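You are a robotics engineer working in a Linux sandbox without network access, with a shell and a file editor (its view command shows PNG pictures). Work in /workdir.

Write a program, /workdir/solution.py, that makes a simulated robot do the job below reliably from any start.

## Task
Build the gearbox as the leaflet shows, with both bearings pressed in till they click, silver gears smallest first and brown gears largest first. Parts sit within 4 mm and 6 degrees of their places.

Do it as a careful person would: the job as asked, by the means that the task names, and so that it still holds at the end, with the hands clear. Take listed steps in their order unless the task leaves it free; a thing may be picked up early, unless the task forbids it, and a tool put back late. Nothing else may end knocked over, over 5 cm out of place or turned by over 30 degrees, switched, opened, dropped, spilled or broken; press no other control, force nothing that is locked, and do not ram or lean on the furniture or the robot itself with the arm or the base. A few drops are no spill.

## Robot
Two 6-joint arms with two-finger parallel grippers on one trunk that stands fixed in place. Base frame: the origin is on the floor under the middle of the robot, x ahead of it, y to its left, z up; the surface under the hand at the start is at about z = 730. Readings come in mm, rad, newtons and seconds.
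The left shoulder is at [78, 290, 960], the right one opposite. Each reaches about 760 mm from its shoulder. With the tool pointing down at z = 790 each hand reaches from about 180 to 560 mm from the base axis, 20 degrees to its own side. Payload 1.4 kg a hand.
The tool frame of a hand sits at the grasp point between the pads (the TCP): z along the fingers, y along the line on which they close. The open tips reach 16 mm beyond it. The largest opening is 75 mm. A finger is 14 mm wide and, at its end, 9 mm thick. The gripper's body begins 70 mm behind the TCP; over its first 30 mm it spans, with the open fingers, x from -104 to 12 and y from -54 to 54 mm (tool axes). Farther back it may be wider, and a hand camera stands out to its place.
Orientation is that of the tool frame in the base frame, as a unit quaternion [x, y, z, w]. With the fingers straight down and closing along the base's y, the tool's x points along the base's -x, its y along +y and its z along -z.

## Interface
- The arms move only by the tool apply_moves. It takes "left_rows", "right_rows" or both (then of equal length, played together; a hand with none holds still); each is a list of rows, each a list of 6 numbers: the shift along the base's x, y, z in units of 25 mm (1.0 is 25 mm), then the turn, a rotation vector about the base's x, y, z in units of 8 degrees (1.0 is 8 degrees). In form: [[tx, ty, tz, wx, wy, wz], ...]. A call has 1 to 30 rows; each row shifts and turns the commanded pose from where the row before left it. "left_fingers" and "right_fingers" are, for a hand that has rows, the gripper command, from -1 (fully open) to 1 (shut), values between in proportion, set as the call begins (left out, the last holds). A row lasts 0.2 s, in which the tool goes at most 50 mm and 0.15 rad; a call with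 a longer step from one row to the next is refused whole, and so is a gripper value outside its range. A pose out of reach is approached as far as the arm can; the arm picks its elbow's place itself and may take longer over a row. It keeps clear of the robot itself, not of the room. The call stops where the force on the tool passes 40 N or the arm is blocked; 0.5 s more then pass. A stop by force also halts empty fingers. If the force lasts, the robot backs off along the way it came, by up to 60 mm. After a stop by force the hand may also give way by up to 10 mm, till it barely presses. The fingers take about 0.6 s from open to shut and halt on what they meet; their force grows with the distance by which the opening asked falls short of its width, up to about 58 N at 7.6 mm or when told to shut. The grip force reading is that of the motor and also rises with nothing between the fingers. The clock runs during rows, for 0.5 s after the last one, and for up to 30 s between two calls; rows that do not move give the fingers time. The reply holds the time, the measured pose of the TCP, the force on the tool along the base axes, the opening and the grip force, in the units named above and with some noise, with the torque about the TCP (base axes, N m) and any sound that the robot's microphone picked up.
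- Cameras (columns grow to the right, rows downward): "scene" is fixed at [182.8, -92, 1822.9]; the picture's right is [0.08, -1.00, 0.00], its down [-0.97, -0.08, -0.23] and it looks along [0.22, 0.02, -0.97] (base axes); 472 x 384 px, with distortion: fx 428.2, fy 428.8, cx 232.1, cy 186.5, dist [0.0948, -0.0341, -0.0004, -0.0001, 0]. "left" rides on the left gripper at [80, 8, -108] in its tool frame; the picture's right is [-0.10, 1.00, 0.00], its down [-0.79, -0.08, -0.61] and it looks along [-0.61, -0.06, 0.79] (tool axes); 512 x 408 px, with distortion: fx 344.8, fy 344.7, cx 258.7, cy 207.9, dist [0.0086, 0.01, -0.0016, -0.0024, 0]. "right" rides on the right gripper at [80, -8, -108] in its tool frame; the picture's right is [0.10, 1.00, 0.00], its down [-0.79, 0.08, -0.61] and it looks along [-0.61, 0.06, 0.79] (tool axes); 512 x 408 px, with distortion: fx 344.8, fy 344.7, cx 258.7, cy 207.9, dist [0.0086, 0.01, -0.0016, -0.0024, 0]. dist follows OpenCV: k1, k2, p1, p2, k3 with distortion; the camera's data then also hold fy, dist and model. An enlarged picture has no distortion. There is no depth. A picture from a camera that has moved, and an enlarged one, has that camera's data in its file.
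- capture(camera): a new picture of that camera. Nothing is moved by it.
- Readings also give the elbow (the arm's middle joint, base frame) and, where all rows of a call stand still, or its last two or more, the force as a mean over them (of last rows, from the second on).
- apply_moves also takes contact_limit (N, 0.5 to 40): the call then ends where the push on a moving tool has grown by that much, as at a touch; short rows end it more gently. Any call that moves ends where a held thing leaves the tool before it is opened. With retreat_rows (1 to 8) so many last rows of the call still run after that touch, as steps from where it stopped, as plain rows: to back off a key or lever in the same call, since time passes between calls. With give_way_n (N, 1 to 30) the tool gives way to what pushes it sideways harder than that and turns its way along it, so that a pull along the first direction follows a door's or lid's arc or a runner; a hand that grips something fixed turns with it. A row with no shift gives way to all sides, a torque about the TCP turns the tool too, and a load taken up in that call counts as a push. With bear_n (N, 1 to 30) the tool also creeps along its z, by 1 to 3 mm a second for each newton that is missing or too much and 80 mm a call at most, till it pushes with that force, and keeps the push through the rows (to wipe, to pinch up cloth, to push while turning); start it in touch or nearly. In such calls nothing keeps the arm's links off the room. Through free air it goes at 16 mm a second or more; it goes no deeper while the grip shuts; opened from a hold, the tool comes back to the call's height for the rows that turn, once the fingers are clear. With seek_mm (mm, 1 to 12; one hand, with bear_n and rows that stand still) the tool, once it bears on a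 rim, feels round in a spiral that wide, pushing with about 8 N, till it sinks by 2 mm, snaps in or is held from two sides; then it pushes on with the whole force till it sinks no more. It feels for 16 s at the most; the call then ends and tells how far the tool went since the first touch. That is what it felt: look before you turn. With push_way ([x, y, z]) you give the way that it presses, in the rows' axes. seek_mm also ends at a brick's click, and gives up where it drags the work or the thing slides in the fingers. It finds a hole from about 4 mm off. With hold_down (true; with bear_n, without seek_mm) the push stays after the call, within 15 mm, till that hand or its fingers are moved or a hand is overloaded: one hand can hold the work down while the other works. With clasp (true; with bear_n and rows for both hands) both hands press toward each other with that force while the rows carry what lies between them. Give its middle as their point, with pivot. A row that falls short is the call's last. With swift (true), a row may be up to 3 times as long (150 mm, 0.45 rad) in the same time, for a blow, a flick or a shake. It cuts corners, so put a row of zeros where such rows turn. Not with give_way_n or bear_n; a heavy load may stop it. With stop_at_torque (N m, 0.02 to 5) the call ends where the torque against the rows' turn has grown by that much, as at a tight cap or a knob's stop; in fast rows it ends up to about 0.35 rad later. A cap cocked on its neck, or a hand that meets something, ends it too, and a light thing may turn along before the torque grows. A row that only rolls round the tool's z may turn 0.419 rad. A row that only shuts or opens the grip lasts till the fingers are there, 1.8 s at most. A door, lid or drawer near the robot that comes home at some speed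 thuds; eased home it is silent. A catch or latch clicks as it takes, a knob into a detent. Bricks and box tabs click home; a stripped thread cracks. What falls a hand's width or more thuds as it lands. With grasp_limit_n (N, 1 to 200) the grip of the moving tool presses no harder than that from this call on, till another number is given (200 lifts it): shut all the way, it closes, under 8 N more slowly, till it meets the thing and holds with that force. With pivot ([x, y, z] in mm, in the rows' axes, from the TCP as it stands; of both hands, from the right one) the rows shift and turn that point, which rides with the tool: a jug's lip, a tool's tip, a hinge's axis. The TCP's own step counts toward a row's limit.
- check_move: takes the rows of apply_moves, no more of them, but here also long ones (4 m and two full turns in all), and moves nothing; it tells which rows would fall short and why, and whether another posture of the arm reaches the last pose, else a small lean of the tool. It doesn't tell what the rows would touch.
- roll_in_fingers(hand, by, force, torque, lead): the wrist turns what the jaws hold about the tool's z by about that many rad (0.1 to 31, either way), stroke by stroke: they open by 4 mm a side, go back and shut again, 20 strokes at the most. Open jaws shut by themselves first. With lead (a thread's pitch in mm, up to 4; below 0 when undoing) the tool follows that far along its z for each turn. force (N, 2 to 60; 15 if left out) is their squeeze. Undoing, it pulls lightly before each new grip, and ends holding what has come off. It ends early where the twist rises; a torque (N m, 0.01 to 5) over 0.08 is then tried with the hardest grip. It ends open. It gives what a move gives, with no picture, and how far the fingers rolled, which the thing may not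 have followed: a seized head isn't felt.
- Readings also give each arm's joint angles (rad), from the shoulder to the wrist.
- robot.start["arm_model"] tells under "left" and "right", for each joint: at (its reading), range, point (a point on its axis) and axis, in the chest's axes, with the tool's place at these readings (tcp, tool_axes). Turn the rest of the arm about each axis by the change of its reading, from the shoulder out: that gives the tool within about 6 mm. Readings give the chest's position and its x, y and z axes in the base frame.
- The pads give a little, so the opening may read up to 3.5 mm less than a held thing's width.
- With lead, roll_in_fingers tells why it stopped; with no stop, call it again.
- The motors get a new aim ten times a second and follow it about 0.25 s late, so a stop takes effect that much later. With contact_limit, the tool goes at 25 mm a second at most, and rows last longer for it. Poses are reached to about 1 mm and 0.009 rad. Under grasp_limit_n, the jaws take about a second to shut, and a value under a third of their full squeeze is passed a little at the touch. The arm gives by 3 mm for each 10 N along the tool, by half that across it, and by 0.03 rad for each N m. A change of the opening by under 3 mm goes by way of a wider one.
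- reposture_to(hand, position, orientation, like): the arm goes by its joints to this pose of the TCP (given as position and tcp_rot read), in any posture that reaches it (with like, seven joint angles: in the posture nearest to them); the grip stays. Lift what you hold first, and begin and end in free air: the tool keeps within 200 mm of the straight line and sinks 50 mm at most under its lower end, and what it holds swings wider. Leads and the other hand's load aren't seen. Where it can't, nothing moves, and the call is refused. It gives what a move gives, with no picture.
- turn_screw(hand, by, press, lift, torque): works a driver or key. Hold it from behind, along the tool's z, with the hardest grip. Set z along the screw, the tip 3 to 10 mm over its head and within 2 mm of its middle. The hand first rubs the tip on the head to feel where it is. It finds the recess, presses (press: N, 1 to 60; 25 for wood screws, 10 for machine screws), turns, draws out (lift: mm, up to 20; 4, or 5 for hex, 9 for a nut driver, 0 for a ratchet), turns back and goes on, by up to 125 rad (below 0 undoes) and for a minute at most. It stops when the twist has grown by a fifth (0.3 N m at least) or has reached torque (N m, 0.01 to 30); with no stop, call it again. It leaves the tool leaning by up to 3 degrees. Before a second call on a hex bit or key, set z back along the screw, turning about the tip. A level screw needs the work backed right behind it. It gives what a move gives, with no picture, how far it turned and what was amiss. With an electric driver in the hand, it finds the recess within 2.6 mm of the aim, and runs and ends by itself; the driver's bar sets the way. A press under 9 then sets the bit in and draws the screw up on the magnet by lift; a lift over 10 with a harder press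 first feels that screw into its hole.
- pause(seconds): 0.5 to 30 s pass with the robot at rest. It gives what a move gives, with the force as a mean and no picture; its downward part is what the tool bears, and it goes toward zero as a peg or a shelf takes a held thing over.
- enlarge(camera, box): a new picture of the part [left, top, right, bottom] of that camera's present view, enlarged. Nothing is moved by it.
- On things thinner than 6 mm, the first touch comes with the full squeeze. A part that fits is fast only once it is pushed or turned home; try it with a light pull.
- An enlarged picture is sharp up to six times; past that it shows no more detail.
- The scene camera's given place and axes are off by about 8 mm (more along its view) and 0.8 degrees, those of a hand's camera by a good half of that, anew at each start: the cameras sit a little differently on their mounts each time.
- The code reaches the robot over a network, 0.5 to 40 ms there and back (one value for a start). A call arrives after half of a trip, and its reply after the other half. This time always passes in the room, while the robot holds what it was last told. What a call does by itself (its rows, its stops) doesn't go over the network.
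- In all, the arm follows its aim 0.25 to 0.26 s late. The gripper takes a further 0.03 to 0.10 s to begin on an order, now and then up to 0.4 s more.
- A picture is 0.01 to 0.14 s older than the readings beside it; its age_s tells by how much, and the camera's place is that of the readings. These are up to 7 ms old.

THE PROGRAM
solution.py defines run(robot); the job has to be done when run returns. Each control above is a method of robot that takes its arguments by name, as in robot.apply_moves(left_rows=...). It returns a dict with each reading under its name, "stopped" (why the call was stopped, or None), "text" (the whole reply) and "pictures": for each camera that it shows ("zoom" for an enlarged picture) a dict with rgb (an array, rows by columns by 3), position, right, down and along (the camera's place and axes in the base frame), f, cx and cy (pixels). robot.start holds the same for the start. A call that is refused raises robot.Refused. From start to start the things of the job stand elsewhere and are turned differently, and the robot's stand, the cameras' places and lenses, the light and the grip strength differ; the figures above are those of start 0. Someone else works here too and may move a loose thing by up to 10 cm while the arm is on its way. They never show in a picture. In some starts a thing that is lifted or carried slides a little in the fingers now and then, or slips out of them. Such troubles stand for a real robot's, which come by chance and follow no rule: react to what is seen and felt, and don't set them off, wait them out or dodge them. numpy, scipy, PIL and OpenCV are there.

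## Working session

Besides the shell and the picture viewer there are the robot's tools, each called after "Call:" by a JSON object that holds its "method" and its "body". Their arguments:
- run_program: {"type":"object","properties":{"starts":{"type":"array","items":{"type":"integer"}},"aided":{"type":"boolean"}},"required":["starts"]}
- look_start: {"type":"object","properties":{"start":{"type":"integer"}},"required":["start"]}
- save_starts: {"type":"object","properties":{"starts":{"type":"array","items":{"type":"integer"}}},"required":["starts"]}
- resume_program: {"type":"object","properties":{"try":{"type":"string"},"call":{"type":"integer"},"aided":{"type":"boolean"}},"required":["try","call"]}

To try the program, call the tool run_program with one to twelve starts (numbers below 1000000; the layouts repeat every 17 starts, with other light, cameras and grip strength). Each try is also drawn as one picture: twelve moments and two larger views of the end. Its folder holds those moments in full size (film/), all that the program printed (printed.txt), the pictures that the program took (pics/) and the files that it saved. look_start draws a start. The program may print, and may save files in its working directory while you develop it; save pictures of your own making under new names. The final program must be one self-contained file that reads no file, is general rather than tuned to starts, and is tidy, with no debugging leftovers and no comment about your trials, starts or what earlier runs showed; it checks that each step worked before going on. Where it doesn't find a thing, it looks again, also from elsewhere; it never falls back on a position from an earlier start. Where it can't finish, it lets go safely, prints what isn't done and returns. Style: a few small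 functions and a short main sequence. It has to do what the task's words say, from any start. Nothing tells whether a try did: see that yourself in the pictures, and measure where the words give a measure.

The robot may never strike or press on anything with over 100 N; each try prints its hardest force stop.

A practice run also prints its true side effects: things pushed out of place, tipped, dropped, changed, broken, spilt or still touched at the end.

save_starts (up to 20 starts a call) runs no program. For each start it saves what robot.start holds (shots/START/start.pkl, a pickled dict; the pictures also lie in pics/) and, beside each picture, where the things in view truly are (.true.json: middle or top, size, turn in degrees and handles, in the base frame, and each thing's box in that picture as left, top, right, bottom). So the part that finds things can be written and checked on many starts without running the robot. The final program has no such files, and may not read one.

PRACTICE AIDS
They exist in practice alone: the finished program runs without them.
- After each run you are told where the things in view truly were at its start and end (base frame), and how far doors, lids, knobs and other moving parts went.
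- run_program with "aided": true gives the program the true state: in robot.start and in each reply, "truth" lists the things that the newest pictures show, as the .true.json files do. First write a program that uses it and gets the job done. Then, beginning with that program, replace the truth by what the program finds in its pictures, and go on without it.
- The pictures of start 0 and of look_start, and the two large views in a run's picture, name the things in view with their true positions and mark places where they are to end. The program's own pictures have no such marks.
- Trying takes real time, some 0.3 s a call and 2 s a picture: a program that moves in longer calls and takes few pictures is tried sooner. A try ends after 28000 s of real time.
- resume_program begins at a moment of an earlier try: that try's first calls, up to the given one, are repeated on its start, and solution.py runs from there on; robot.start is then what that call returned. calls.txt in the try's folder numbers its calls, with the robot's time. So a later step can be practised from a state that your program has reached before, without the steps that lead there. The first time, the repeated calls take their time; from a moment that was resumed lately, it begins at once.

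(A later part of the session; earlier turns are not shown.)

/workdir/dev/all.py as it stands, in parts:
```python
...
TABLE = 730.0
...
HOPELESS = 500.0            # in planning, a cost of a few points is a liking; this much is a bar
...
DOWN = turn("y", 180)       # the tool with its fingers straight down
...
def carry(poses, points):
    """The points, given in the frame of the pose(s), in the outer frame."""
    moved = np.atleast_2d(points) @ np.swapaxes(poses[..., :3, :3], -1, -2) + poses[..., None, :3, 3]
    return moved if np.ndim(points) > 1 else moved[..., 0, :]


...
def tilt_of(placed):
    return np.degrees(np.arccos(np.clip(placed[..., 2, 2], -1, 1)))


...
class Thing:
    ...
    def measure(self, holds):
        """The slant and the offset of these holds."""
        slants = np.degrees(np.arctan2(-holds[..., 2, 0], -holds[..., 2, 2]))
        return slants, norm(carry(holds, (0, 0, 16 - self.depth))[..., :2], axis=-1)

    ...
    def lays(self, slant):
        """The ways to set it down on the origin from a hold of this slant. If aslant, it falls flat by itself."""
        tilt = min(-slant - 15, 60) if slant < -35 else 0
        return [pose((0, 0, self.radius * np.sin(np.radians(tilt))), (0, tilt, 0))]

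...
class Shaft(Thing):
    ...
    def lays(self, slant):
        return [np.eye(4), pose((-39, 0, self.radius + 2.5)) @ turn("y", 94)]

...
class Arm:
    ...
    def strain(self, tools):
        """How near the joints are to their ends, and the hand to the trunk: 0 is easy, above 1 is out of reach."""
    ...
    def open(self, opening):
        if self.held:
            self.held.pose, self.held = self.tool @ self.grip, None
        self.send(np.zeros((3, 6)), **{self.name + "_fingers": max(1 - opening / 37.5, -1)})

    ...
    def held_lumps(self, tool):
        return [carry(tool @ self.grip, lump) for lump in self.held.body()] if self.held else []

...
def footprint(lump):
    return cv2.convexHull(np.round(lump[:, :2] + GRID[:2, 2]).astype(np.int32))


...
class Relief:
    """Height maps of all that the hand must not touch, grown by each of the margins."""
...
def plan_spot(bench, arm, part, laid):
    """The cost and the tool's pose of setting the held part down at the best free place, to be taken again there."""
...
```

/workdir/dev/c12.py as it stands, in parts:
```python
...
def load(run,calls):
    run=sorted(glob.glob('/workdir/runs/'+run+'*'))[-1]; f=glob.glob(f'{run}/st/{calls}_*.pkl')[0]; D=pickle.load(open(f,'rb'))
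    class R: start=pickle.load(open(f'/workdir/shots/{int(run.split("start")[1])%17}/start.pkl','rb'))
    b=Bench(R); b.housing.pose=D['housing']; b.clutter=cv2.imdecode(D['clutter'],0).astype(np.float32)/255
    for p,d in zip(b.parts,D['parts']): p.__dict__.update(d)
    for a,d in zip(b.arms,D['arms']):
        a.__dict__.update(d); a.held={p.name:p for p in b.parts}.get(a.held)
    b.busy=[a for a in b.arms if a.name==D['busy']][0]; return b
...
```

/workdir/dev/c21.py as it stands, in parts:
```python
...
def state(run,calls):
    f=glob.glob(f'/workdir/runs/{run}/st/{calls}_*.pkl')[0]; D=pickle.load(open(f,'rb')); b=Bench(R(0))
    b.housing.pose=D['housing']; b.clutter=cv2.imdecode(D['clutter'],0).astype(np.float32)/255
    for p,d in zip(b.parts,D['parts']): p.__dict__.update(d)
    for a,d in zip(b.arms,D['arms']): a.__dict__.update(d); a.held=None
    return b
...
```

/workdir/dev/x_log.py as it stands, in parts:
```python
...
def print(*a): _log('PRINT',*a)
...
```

```bash
cd /workdir/dev; cat > c28.py <<'EOF'
from c21 import *
# room map and spot plan from a logged state
run,calls=sys.argv[1].split(':'); b=state(run,calls); D=pickle.load(open(glob.glob(f'/workdir/runs/{run}/st/{calls}_*.pkl')[0],'rb'))
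d=[a for a in D['arms'] if a['held']][0]; arm=[a for a in b.arms if a.name==d['name']][0]; p=arm.held=[q for q in b.parts if q.name==d['held']][0]
im=cv2.cvtColor((b.clutter*255).astype(np.uint8),cv2.COLOR_GRAY2BGR); rel=Relief(b,p); im[rel.maps[0]>TABLE,0]=160
for l in p.lays(p.measure(inv(arm.grip))[0]):
  for k in range(2):
    c,g=plan_spot(b,arm,p,l); print('%.0f'%c,carry(g@arm.grip,p.middle),'strain %.2f'%arm.strain(g),'pitch %.0f'%tilt_of(g@DOWN))
    if c<HOPELESS: cv2.polylines(im,[footprint(np.vstack(arm.held_lumps(g)))],True,(0,255,0),1)
im=im[200:1200,150:800]; cv2.imwrite('t.png',cv2.rotate(cv2.flip(im,0),cv2.ROTATE_90_COUNTERCLOCKWISE)[:,::-1])
EOF
python3 c28.py 031_start48:419
```

```text
539 [ 523.49 -217.72  769.  ] strain 1.31 pitch 120
539 [ 523.49 -217.72  769.  ] strain 1.31 pitch 120
45 [299.42 150.22 737.98] strain 0.00 pitch 26
45 [299.42 150.22 737.98] strain 0.00 pitch 26
```

View /workdir/dev/t.png

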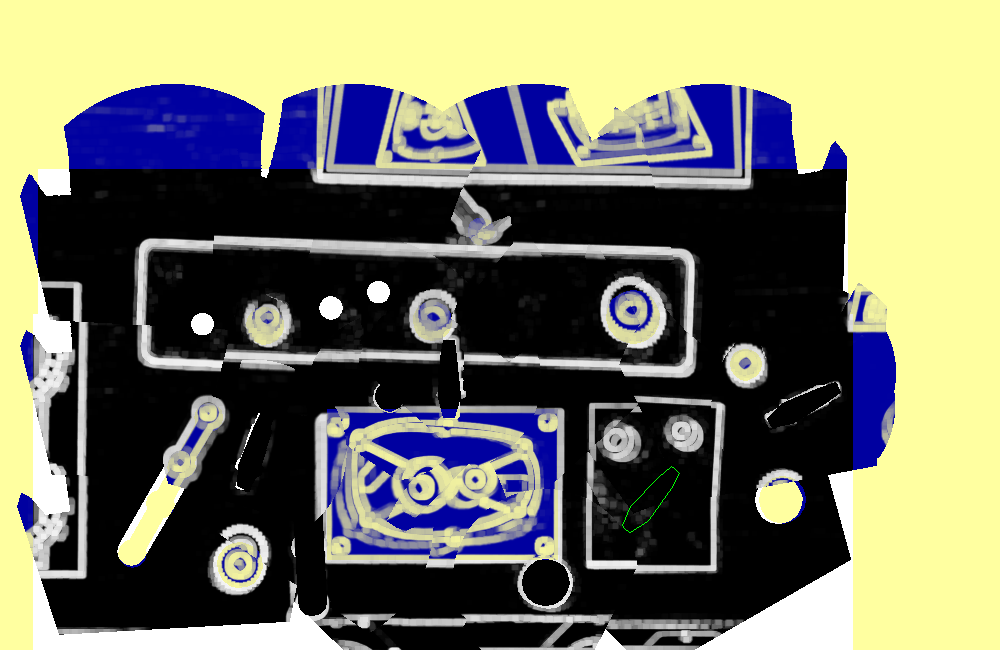

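```bash
cd /workdir/src; wc -l *.py; cat a_head.py b_models.py c_vision.py
```

```text
   88 a_head.py
  341 b_models.py
  216 c_vision.py
  243 d_arm.py
  182 e_bench.py
  151 f_plan.py
  301 g_skills.py
 1522 total
"""Builds the gearbox: bearings, shafts, gears and bridge, in the leaflet's order.

Everything is found by fitting edge models to pictures of the hand cameras. The housing
serves as the gauge that tells how a hand truly stands. Lengths are in mm, angles in
degrees, poses are 4 x 4 matrices in the base frame.
"""
from functools import cached_property

import cv2
import numpy as np
from numpy.linalg import inv, norm
from scipy.spatial.transform import Rotation

TABLE = 730.0
SAFE = TABLE + 112          # whatever travels stays above this
HOPELESS = 500.0            # in planning, a cost of a few points is a liking; this much is a bar
UP = np.array([0.0, 0, 1])
RANDOM = np.random.default_rng(0)


class Setback(Exception):
    """A step did not work; it is tried again from a fresh look."""


class GiveUp(Exception):
    """The job can't be finished."""


class Lost(Setback):
    def __init__(self, part):
        super().__init__(f"the {part.name} is not where it should be")


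# ---------------------------------------------------------------- poses

def pose(position=(0, 0, 0), rotation=(0, 0, 0)):
    """Pose(s) from position(s) and rotation vector(s)."""
    position, rotation = np.broadcast_arrays(np.asarray(position, float), np.radians(rotation))
    result = np.tile(np.eye(4), position.shape[:-1] + (1, 1))
    matrices = Rotation.from_rotvec(rotation.reshape(-1, 3)).as_matrix()
    result[..., :3, :3] = matrices.reshape(result[..., :3, :3].shape)
    result[..., :3, 3] = position
    return result


def turn(axis, angle):
    return pose(rotation=np.multiply.outer(angle, np.eye(3)["xyz".index(axis)]))


DOWN = turn("y", 180)       # the tool with its fingers straight down


def rotation_of(poses):
    matrices = poses[..., :3, :3]
    return Rotation.from_matrix(matrices.reshape(-1, 3, 3)).as_rotvec(degrees=True).reshape(matrices.shape[:-1])


def angle_between(poses, other):
    return norm(rotation_of(poses @ inv(other)), axis=-1)


def carry(poses, points):
    """The points, given in the frame of the pose(s), in the outer frame."""
    moved = np.atleast_2d(points) @ np.swapaxes(poses[..., :3, :3], -1, -2) + poses[..., None, :3, 3]
    return moved if np.ndim(points) > 1 else moved[..., 0, :]


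def nudged(poses, about, shift, rotation):
    """The pose(s) turned about a point and shifted, in the outer frame."""
    return pose(about + shift, rotation) @ pose(-about) @ poses


def heading(vector):
    return np.degrees(np.arctan2(vector[..., 1], vector[..., 0]))


def tilt_of(placed):
    return np.degrees(np.arccos(np.clip(placed[..., 2, 2], -1, 1)))


def dot(vectors, others):
    return (vectors * others).sum(-1)


def unit(vectors):
    return vectors / (norm(vectors, axis=-1, keepdims=True) + 1e-12)


# ---------------------------------------------------------------- shapes
# An edge is a row of a point and the edge's direction there. A thing's edges come in two
# groups, and a picture has to show both for the thing to count as seen.

def circle(radius, z, count, x=0.0, y=0.0):
    angle = np.arange(count) * 2 * np.pi / count
    cos, sin = np.cos(angle), np.sin(angle)
    return np.c_[x + radius * cos, y + radius * sin, 0 * cos + z, -sin, cos, 0 * cos]


def line(start, end, count):
    start, span = np.array(start, float), np.subtract(end, start)
    return np.c_[start + np.outer((np.arange(count) + 0.5) / count, span), np.tile(unit(span), (count, 1))]


def front(edges):
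    return edges[edges[:, 0] > 0.2 * abs(edges[:, 1])]


def carry_edges(poses, edges):
    points = carry(poses, edges[:, :3])
    return np.concatenate([points, carry(poses, edges[:, :3] + edges[:, 3:]) - points], -1).reshape(-1, 6)


class Thing:
    """Something that can be seen. Its frame has the origin under its middle and z up."""
    round = True            # it may stand at any turn about its z
    colour = None           # "brown", "silver" or "red", judged at self.patches
    good = 0.55             # the least score that counts as seen
    shade = 0.0             # how much less will do where it stands steeply, with its face in the shade
    shown = 0.75            # the share of it that a picture should hold
    curved = 1.0            # how much straight edges count against a spot being its middle
    grip_height, leeway = 4.5, 2.5  # where the fingertips come to lie on it, and how exactly
    spare = 4.3             # how much higher they may lie where there is no room beside it
    depth = 0.0             # how far they reach on past that place
    doubt = 2.5             # the tilt that a picture can't be sure of
    lowered, caught = 2.0, 5.0      # heights over its seat: down to which the hand must be free; under which it may let go
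    period = 720.0          # after this turn about its z it looks the same
    steepest = 0.4          # the least cosine between its z and the line to the eye at which to search for it

    def __init__(self, name, radius, height, seat=(0, 0, 0)):
        self.name, self.radius, self.height, self.seat = name, radius, height, pose(seat)
        self.middle = np.array([0, 0, height / 2])
        self.size, self.width = radius, 2 * radius
        self.guides = np.zeros((1, 3))
        self.pose, self.score, self.last_place = None, 0.0, None
        self.placed = self.fitted = False       # let go at its seat; seen to sit there
        self.in_the_way = False                 # it has to be moved before its turn comes
        self.steps, self.tried = 0, []          # steps spent on it; tool poses at which it could not be taken
        self.detour = 14.0      # the cost of setting it down to take it anew

    @property
    def place(self):
        return carry(self.pose, self.middle)

    @property
    def strayed(self):
        """Whether it has got away, so that it may lean or stand in any way."""
        return self.pose is None and self.last_place is not None

    @cached_property
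    def hull(self):
        return np.vstack(self.body())

    def lumps(self):
        return [carry(self.pose, lump) for lump in self.body()]

    def clearance(self, poses):
        """How far its lowest point is above the table, at each pose."""
        return (poses[..., 2, :3] @ self.hull.T).min(-1) + poses[..., 2, 3] - TABLE

    def forget(self):
        if self.pose is not None:
            self.last_place, self.pose, self.placed = self.place, None, False

    def turned_like(self, placed, other):
        """The pose, turned about its own z to match the other pose as far as the shape allows."""
        angle = heading((inv(placed) @ other)[:3, 0])
        return placed @ turn("z", angle if self.round else 180 * round(angle / 180))

    def holds(self, height=None, skew=0):
        """For each turn and each way of holding it, the tool's pose with the fingertips at that height."""
        slants, offsets = np.array(self.ways(), float).T
        tips = np.c_[np.clip(slants / 5, -4, 3) * (not self.depth), 0 * slants, 0 * slants + 16 - self.depth]
        places = np.c_[offsets, 0 * slants, 0 * slants + (height or self.grip_height)]
        turns = turn("z", np.arange(0, 360, 10) if self.round else np.array([90, 270]))
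        return turns[:, None] @ pose(places) @ turn("x", skew) @ turn("y", -slants) @ DOWN @ pose(-tips)

    def ways(self):
        """The slant between its z and the fingers, and how far past its middle the fingertips lie."""
        steep = [(slant, -6) for slant in (-42, -54, -66, -78, -90)]
        return steep + [(slant, 0) for slant in range(-30, 51, 5)] + [(50, -0.35 * self.radius)]

    def measure(self, holds):
        """The slant and the offset of these holds."""
        slants = np.degrees(np.arctan2(-holds[..., 2, 0], -holds[..., 2, 2]))
        return slants, norm(carry(holds, (0, 0, 16 - self.depth))[..., :2], axis=-1)

    def rise(self, placed):
        """How far the fingertips must rise from their hold to be clear of it."""
        top = carry(placed, self.hull)[:, 2].max()
        return top - carry(placed, (0, 0, self.grip_height))[2] + 8

    def hold_cost(self, holds):
        """How ill it would go into its seat from these holds."""
        slants, offsets = self.measure(holds)
        return (slants / 14) ** 2 + (offsets / self.size * 6) ** 2

    def steadied(self, seen, like):
        """The seen pose with the other pose's z, if the two differ by less than a picture can tell."""
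        axis = np.degrees(np.cross(seen[:3, 2], like[:3, 2]))
        close = seen[:3, 2] @ like[:3, 2] > np.cos(np.radians(self.doubt))
        return nudged(seen, carry(seen, (0, 0, self.height)), 0, axis) if close else seen

    def lays(self, slant):
        """The ways to set it down on the origin from a hold of this slant. If aslant, it falls flat by itself."""
        tilt = min(-slant - 15, 60) if slant < -35 else 0
        return [pose((0, 0, self.radius * np.sin(np.radians(tilt))), (0, tilt, 0))]

    def visible(self, group, cosine):
        """Which edges of a group show, for each cosine between its z and the line to the eye."""
        on_side = self.round & (self.outline[group][:, 2] < 0.8 * self.height)
        return (cosine[:, None] > self.steepest - 0.35) & ~(on_side & (cosine[:, None] > 0.62))

    def facing(self, poses, eye):
        """The same poses, with x as nearly toward the eye as the shape allows."""
        return poses @ turn("z", self.period * np.round(heading(carry(inv(poses), eye)) / self.period))

    def rests(self, grain):
        """Batches of random ways in which it may be turned on spots whose edges run along these headings."""
        count = len(grain)
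        tilts = [RANDOM.uniform(0, 35, count) * (RANDOM.random(count) < 0.5)]
        tilts += [RANDOM.uniform(35, 115, count).clip(0, 90) for _ in range(3 * self.strayed)]
        return [turn("z", RANDOM.uniform(0, 360, count)) @ turn("x", tilt) @ turn("z", 7 * grain) for tilt in tilts]

    def resting(self, poses, floor):
        """How likely it is that it rests at these poses, on something of this height."""
        odd = 0 if self.strayed else self.odd_tilt(poses)
        return 1 / (1 + ((self.clearance(poses) - floor - 3) / 28) ** 4 + (odd / 45) ** 4)

    def odd_tilt(self, poses):
        return tilt_of(poses)

    def body(self):
        """Convex lumps of points that enclose it."""
        return [np.vstack([circle(self.radius, z, 16)[:, :3] for z in (0, self.height)])]


class Bearing(Thing):
    colour, good, shade, doubt, period = "red", 0.65, 0.1, 6.5, 0.1

    def __init__(self, name, radius, height, seat):
        super().__init__(name, radius, height, seat)
        side = [line((0, y, 0.5), (0, y, 0.8 * height), 10) for y in (radius, -radius)] + [front(circle(radius, 0.5, 60))]
        rings = [circle(share * radius, height, 40) for share in (0.98, 0.577, 0.845, 0.436)]
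        self.outline = [np.vstack(rings[:2] + side), np.vstack(rings[2:])]
        self.patches = circle(0.71 * radius, height, 24)[:, :3]
        self.grip_height, self.leeway, self.spare = 0.48 * height, 0.17 * height, 0.2 * height
        self.entry, self.lowered, self.caught = 35 - seat[2], 27.5 - seat[2], 29.5 - seat[2]


class Gear(Thing):
    shade = 0.14

    def __init__(self, name, teeth, seat):
        pitch = 0.8 * teeth
        super().__init__(name, pitch - 0.6, 13.0, seat)
        self.colour = "brown" if "brown" in name else "silver"
        bore = 11.0 if self.colour == "brown" else 8.85
        root, tip, face = pitch - 2.3, pitch + 0.75, 11.5
        tooth = np.vstack([line((root, 1.75 * side, face), (tip, 0.66 * side, face), 4)[1:3] for side in (1, -1)]
                          + [circle(tip, face, 1), circle(root, face, 2 * teeth)[1:2]])
        ridge = np.vstack([line((tip, y, 2), (tip, y, 11), 4) for y in (0.66, -0.66)] + [circle(tip, 2, 1)])
        self.period = 360 / teeth
        turns = turn("z", np.arange(teeth) * self.period)
        self.outline = [np.vstack([carry_edges(turns, tooth), front(carry_edges(turns, ridge))]),
                        np.vstack([circle(bore + 2.85, 12.7, 36), circle(bore + 0.7, 12.9, 36), circle(bore, 11.2, 40)])]
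        self.patches = circle((bore + 1 + root) / 2, 12, 24)[:, :3]
        self.entry, self.lowered, self.caught = 97 - seat[2], max(64 - seat[2], 2), 70 - seat[2]


class Shaft(Thing):
    good, curved, steepest, period = 0.48, 0.0, -1, 0.1
    grip_height, leeway, spare, depth, doubt = 47.0, 3.0, 2.0, 4.5, 0.0
    entry, caught = 24.0, 10.0

    def __init__(self, name, journal, spline, seat):
        super().__init__(name, spline, 78.0, seat)
        self.colour = "brown" if "brown" in name else "shiny"
        collar = spline + 3.1
        self.profile = np.array([(0, journal - 1.2), (1.2, journal), (20.7, journal), (20.71, collar), (23.4, collar),
                                 (23.41, spline), (61, spline), (63.4, spline - 1.85), (63.41, 5.6), (74.5, 5.6), (78, 2.95)])
        self.size = 22.0
        self.patches = line((0, 0, 25), (0, 0, 70), 24)[:, :3]
        rings = [circle(radius, z, int(3 * radius)) for z, radius in np.delete(self.profile, (0, 6), 0)]
        flanks = [line((0, side * radius, low), (0, side * radius, high), count) for side in (1, -1)
                  for radius, low, high, count in ((journal, 2, 20, 10), (spline, 24, 61, 20), (5.6, 64, 74, 8))]
        self.outline = [np.vstack(rings), np.vstack(flanks)]
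        eyes = carry(turn("y", np.arange(0, 181, 5)), (0, 0, 250)) + self.middle
        self.sights = [np.array([self.unhidden(edges[:, :3], eye) for eye in eyes]) for edges in self.outline]

    def unhidden(self, points, eye):
        ray = points[:, None] + unit(eye - points)[:, None] * np.r_[0.5, 1:12, 12:60:2][:, None]
        return ~(norm(ray[..., :2], axis=-1) < np.interp(ray[..., 2], *self.profile.T, 0, 0) - 0.4).any(1)

    def visible(self, group, cosine):
        shown = self.sights[group][np.round(np.degrees(np.arccos(cosine)) / 5).astype(int)]
        return shown * (abs(cosine) < 0.97)[:, None]

    def rests(self, grain):
        spreads = (6, 30, 30) if self.strayed else (6,)
        return [turn("z", grain)] + [turn("z", grain) @ turn("y", RANDOM.normal(90, s, len(grain))) for s in spreads]

    def ways(self):
        return [(slant, 0) for slant in np.r_[-120:-70:10, 5:66:5, 70:130:10]]

    def hold_cost(self, holds):
        slants = self.measure(holds)[0]
        return np.where(abs(slants - 33) < 35, np.minimum(((slants - 20) / 8) ** 2, abs(slants) / 12 + 1), 80)

    def lays(self, slant):
        return [np.eye(4), pose((-39, 0, self.radius + 2.5)) @ turn("y", 94)]

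    def odd_tilt(self, poses):
        return np.minimum(3 * tilt_of(poses), 1.6 * abs(tilt_of(poses) - 90))

    def body(self):
        return [np.vstack([circle(radius, z, 12)[:, :3] for z, radius in self.profile[index:index + 2]])
                for index in (1, 3, 5)] + [np.vstack([circle(5.6, z, 12)[:, :3] for z in (63, 78)])]
< truncated lines 327-406 >
...op)])
        plate = np.array([(75, 115), (-75, 115), (-75, -115), (75, -115)])
        wall = np.stack([self.wall(*shape)[::5] for shape in self.WALLS], 1)
        posts = ([(x, y, 7.2, 30) for x, y in self.BOSSES] + [(x, y, 7.3, 15) for x in (-63, 63) for y in (-103, 103)]
                 + [(0, y, radius, 29.5) for y, radius in self.POCKETS] + [(0, -78, 7, 87), (0, 78, 7, 87)])
        return ([prism(plate, 8)] + [prism(np.vstack(piece), 30) for piece in zip(wall, np.roll(wall, 1, 0))]
                + [prism(circle(radius, 0, 12, x, y), top) for x, y, radius, top in posts])


class Fingers(Thing):
    """The outline of both fingers as their camera sees it, in the tool frame."""
    round, good, steepest = False, 0.7, -1
    CORNERS = np.array([(-34.9, 0, -24.6), (-7.3, 0.2, 16), (5.3, 0.1, 16.1), (6.2, 2.7, 16.2),
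                        (6.3, 7.6, -11.9), (7.5, 18.8, -41)])

    def __init__(self, opening):
        super().__init__("fingers", 40.0, 0.0)
        corners = self.CORNERS + (0, opening / 2, 0)
        one = np.vstack([line(corners[i], corners[i + 1], count) for i, count in enumerate((20, 10, 6, 24, 20))])
        self.outline = [one, one * (1, -1, 1, 1, -1, 1)]


def leaflet_parts():
    """The parts in the order in which they go in, each with its place in the housing."""
    small, large = 21.6, -21.6
    return [Bearing("small bearing", 14, 8, (0, small, 26)), Bearing("large bearing", 20, 12, (0, large, 22)),
            Shaft("silver shaft", 5.7, 8.2, (0, small, 13)), Shaft("brown shaft", 8.1, 10.1, (0, large, 13)),
            Gear("large brown gear", 34, (0, large, 37)), Gear("small silver gear", 20, (0, small, 37)),
            Gear("medium brown gear", 30, (0, large, 50)), Gear("medium silver gear", 24, (0, small, 50)),
            Gear("small brown gear", 25, (0, large, 63)), Gear("large silver gear", 29, (0, small, 63)),
            Bridge("bridge", (0, 0, 77))]


# ---------------------------------------------------------------- seeing

def sample(image, u, v):
    return cv2.remap(image, u.astype(np.float32), v.astype(np.float32), cv2.INTER_LINEAR)


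class View:
    """One enlarged picture, with the pose of its camera."""

    def __init__(self, picture, camera):
        self.rgb, self.f, self.camera = np.ascontiguousarray(picture["rgb"]), picture["f"], camera
        self.lens = np.array([[self.f, 0, picture["cx"], 0], [0, self.f, picture["cy"], 0], [0, 0, 1, 0]])
        image = cv2.GaussianBlur(np.sqrt(self.rgb.astype(np.float32) / 255 + 0.02), (0, 0), 1.0)
        self.slope = gx, gy = cv2.Sobel(image, -1, 1, 0, scale=1 / 8), cv2.Sobel(image, -1, 0, 1, scale=1 / 8)
        power = (gx * gx + gy * gy).mean(2) + 1e-12
        soft = sum(cv2.GaussianBlur(slope, (0, 0), 3) ** 2 for slope in self.slope).mean(2)
        crisp = np.maximum(power - soft, 0)
        self.faint = float(np.clip(2 * np.sqrt(np.quantile(power, 0.4)), 0.003, 0.006))
        self.field = np.dstack([(gx * gx - gy * gy).mean(2), (2 * gx * gy).mean(2), power])
        self.field *= (crisp / (crisp + self.faint ** 2) / power)[..., None]
        self.hide([])

    @property
    def eye(self):
        return self.camera[:3, 3]

    def hide(self, lumps):
        """Leaves out what these convex lumps cover."""
        self.shown = np.ones(self.rgb.shape[:2], np.float32)
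        for lump in lumps:
            hull = cv2.convexHull(self.pixels(lump).clip(-9999, 9999).astype(np.int32))
            cv2.fillConvexPoly(self.shown, hull, 0)
        self.shown = cv2.erode(self.shown, np.ones((7, 7)), borderValue=0)
        field = self.field * self.shown[..., None]
        self.levels = [np.dstack([cv2.GaussianBlur(field[..., :2], (0, 0), blur), self.shown])
                       for blur in (3.0, 1.5, 0.3)]

    def pixels(self, points):
        image = carry(self.lens @ inv(self.camera), points)
        return image[..., :2] / np.maximum(image[..., 2:], 1)

    def on_plane(self, pixels, z):
        rays = np.c_[(pixels - self.lens[:2, 2]) / self.f, np.ones(len(pixels))] @ self.camera[:3, :3].T
        return self.eye + rays * ((z - self.eye[2]) / np.minimum(rays[:, 2], -0.05))[:, None]

    def trace(self, edges, poses):
        """Pixel places and pixel directions of the edges, for each pose."""
        matrix = (self.lens @ inv(self.camera) @ poses).astype(np.float32)
        edges = edges.astype(np.float32)
        point, way = matrix[..., :3] @ edges[:, :3].T + matrix[..., 3:], matrix[..., :3] @ edges[:, 3:].T
        u, v = (point[:, axis] / np.maximum(point[:, 2], 1) for axis in (0, 1))
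        return u, v, way[:, 0] - u * way[:, 2], way[:, 1] - v * way[:, 2]

    def cosines(self, thing, poses):
        return (unit(self.eye - carry(poses, thing.middle)) * poses[:, :3, 2]).sum(1).clip(-1, 1)

    def rate(self, thing, poses, level=2, most=400):
        """For each pose, how well the picture shows the thing's edges there, from 0 to 1."""
        poses = thing.facing(poses, self.eye)
        cosines, shares = self.cosines(thing, poses), []
        for group, edges in enumerate(thing.outline):
            chosen = RANDOM.permutation(len(edges))[:most // len(thing.outline)]
            visible = thing.visible(group, cosines)[:, chosen]
            u, v, du, dv = self.trace(edges[chosen], poses)
            field = sample(self.levels[level], u, v) * visible[..., None]
            match = (field[..., 0] * (dv * dv - du * du) - field[..., 1] * 2 * du * dv) / (du * du + dv * dv + 1e-9)
            shares.append(match.sum(1) / np.maximum(field[..., 2].sum(1), thing.shown * visible.sum(1) + 1e-3))
        return np.prod(np.maximum(shares, 0.01), 0) ** (1 / len(shares)) if level else np.mean(shares, 0)

    def offsets(self, pixels, normals, reach):
        """How far along its normal the nearest clear edge lies from each pixel, and how sure that is."""
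        steps = np.arange(-reach - 1, reach + 1.1, 0.5)
        u, v = (pixels[:, axis, None] + steps * normals[:, axis, None] for axis in (0, 1))
        gx, gy = (sample(slope, u, v) for slope in self.slope)
        nx, ny = normals[:, 0, None, None], normals[:, 1, None, None]
        across, along = norm(gx * nx + gy * ny, axis=2) / 1.73, norm(gy * nx - gx * ny, axis=2) / 1.73
        inner = across[:, 1:-1]
        peak = (inner > across[:, :-2]) & (inner >= across[:, 2:]) & (inner > 2 * along[:, 1:-1])
        merit = peak * inner / (inner + 0.01) * np.exp(-(steps[1:-1] / reach) ** 2)
        row, best = np.arange(len(pixels)), merit.argmax(1) + 1
        before, top, after = across[row, best - 1], across[row, best], across[row, best + 1]
        offset = steps[best] + 0.25 * (before - after) / np.minimum(before - 2 * top + after, -1e-9)
        weight = (merit.max(1) > 0) * top ** 2 / (top ** 2 + self.faint ** 2) * sample(self.shown, u, v).min(1)
        return np.where(weight > 0, offset, 0), weight

    def snap(self, thing, placed, reaches=(3, 2, 2), stiffness=10.0):
        """Draws the thing's edges onto those of the picture; stiffness holds its turn back."""
        for reach in reaches:
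            placed = thing.facing(placed, self.eye)
            cosine = self.cosines(thing, placed[None])
            edges = np.vstack([edges[thing.visible(group, cosine)[0] > 0] for group, edges in enumerate(thing.outline)])
            if len(edges) < 10:
                break
            u, v, du, dv = (values[0] for values in self.trace(edges, placed[None]))
            normals = unit(np.c_[-dv, du])
            offset, weight = self.offsets(np.c_[u, v], normals, reach)
            local = carry(inv(self.camera) @ placed, edges[:, :3])
            pull = np.c_[normals, -(normals * local[:, :2]).sum(1) / local[:, 2]] * self.f / local[:, 2:]
            pull, about = pull @ self.camera[:3, :3].T, carry(placed, thing.middle)
            slope = np.c_[pull, np.cross(carry(placed, edges[:, :3]) - about, pull)]
            step = np.zeros(6)
            for _ in range(4):
                trust = weight / (1 + ((offset - slope @ step) / (0.3 * reach)) ** 2)
                step = np.linalg.solve(slope.T @ (slope * trust[:, None]) + np.diag([0.01] * 3 + [stiffness] * 3),
                                       slope.T @ (trust * offset))
            placed = nudged(placed, about, step[:3], np.degrees(step[3:]))
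        return placed

    def scatter(self, thing, poses, pixels):
        """The poses, each jolted so that the thing's edges move by about so many pixels."""
        about = carry(poses, thing.middle)
        ray = about - self.eye
        step = pixels * norm(ray[0]) / self.f
        noise = RANDOM.normal(size=(len(poses), 7)) * step * RANDOM.random((len(poses), 1))
        return nudged(poses, about, noise[:, :3] + ray * noise[:, 6:] / thing.size * 0.7,
                      np.degrees(noise[:, 3:6] / thing.size) * (1.6, 1.6, 1))

    def climb(self, thing, poses, rounds, likely):
        """Lets each guess climb to a better score, and thins them out from round to round."""
        for level, pixels, brood, keep in rounds:
            family = self.scatter(thing, np.repeat(poses, brood, 0), pixels)
            family[::brood] = poses
            scores = self.rate(thing, family, level, 120 + 60 * level) * likely(family)
            scores = scores.reshape(-1, brood)
            poses = family[np.arange(len(poses)) * brood + scores.argmax(1)][np.argsort(-scores.max(1))[:keep]]
        return poses

    def fit(self, thing, poses, likely):
        """The best pose near these guesses, with its score first."""
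        poses = poses[np.argsort(-self.rate(thing, poses, 0, 100))[:30]]
        poses = self.climb(thing, poses, ((0, 4, 20, 20), (1, 3, 25, 12), (1, 2, 40, 8), (1, 1.5, 40, 4)), likely)
        poses = np.array([self.snap(thing, guess, (4, 3, 2, 2)) for guess in poses])
        scores = self.rate(thing, poses)
        return scores.max(), poses[scores.argmax()]

    def follow(self, thing, placed, slack):
        """The score and pose of the thing, which should be within about slack mm of the given pose."""
        def likely(poses):
            """Seen from the side, a flatter outline would fit any streaks, so its tilt has to stay."""
            sideways = 1 - abs(self.cosines(thing, placed[None]))
            return 1 / (1 + (sideways * tilt_of(inv(placed) @ poses) / 12) ** 2)

        count = int(min(300 + 20 * slack ** 2, 5000))
        spread = RANDOM.normal(size=(count, 6)) * RANDOM.random((count, 1)) ** 0.5
        poses = nudged(placed, carry(placed, thing.middle), 0.7 * slack * spread[:, :3],
                       min(slack * 15 / thing.size, 4) * spread[:, 3:])
        guesses = [self.fit(thing, poses, likely)[1], placed]
        guesses += [self.snap(thing, guess, (16, 12, 8, 5, 3, 2, 2)[2 * (slack < 8):]) for guess in guesses]
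        scores = self.rate(thing, np.array(guesses), most=2000)
        best = np.argmax(scores * likely(np.array(guesses)))
        return scores[best], guesses[best]

    def colour_share(self, thing, poses):
        """For each pose, the share of the thing's face that has the thing's colour."""
        if thing.colour is None:
            return np.ones(len(poses))
        u, v = np.moveaxis(self.pixels(carry(poses, thing.patches)), -1, 0)
        red, green, blue = np.moveaxis(sample(self.rgb, u, v).astype(np.float32) + 1, -1, 0)
        yellowish = green - blue > 0.25 * (red - blue)
        brown = (blue < 0.45 * red) & (green < 0.7 * red) & yellowish
        is_red = (green < 0.62 * red) & ~yellowish
        shown = sample(self.shown, u, v)
        right = {"brown": brown, "red": is_red, "silver": blue > 0.6 * red, "shiny": ~brown & ~is_red}[thing.colour]
        return (right * shown).sum(1) / (shown.sum(1) + 0.5)

    def believes(self, thing, score, placed):
        """Whether the thing is there. Seen from the side, its face mirrors too much to tell its colour."""
        sideways = abs(self.cosines(thing, placed[None])[0]) < thing.steepest + 0.1
        coloured = sideways or thing.steepest < 0 and score > 0.6 or self.colour_share(thing, placed[None])[0] > 0.5
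        return coloured and score + thing.shade * (tilt_of(placed) > 40) > thing.good

    def in_line(self, point, thing):
        """Whether the point lies on the thing, as the picture has it."""
        marks = carry(thing.pose, np.vstack([thing.patches, thing.middle])) - self.eye
        return norm(np.cross(marks, unit(point - self.eye)), axis=1).min() < 12

    def spots(self, thing, count):
        """Random spots where edges are dense, and the heading along which the edges run there."""
        field = cv2.GaussianBlur(self.field, (0, 0), 9)
        busy = (field[..., 2] - thing.curved * norm(field[..., :2], axis=2)) * self.shown
        weight = np.maximum(busy - 0.12, 0).ravel() ** 2 + 1e-9
        v, u = np.divmod(RANDOM.choice(busy.size, count, p=weight / weight.sum()), busy.shape[1])
        grain = np.arctan2(field[v, u, 1], field[v, u, 0]) / 2
        pixels, along = np.c_[u, v] + RANDOM.random((count, 2)), np.c_[-np.sin(grain), np.cos(grain)]
        return pixels, heading(self.on_plane(pixels + along, TABLE) - self.on_plane(pixels, TABLE))

    def search(self, thing, allowed=lambda points, floor: True, floor=0.0, count=8000):
        """Likely poses of the thing at rest so high over the table, the best first, each with its score."""
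        def likely(poses):
            return thing.resting(poses, floor) * (self.cosines(thing, poses) > thing.steepest)

        pixels, grain = self.spots(thing, count)
        found = []
        for rests in thing.rests(grain + RANDOM.normal(0, 4, count) + RANDOM.choice((0, 180), count)):
            middle = carry(rests, thing.middle)
            heights = middle[:, 2] - thing.clearance(rests) + floor + RANDOM.normal(3, 5 + floor / 10, count)
            poses = pose(self.on_plane(pixels, heights) - middle) @ rests
            able = (self.colour_share(thing, poses) > 0.3) & (likely(poses) > 0)
            poses = poses[able & allowed(carry(poses, thing.middle), floor)]
            if not len(poses):
                continue
            poses = apart(thing, poses[np.argsort(-self.rate(thing, poses, 0, 60))], 5)[:100]
            poses = self.climb(thing, poses, ((0, 5, 20, 50), (0, 4, 25, 30), (1, 3, 30, 20), (1, 3, 30, 12)), likely)
            for guess in apart(thing, poses, 20)[:2]:
                score, placed = self.fit(thing, self.scatter(thing, np.repeat(guess[None], 100, 0), 3), likely)
                if -25 < thing.clearance(placed) - floor < 35 and self.believes(thing, score + 0.1, placed):
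                    found.append((score, placed))
        return sorted(found, key=lambda result: -result[0])


def apart(thing, poses, step):
    """The first of the poses in each square of this size."""
    squares = np.floor(carry(poses, thing.middle)[:, :2] / step) @ (1, 1e4)
    return poses[np.sort(np.unique(squares, return_index=True)[1])]
```

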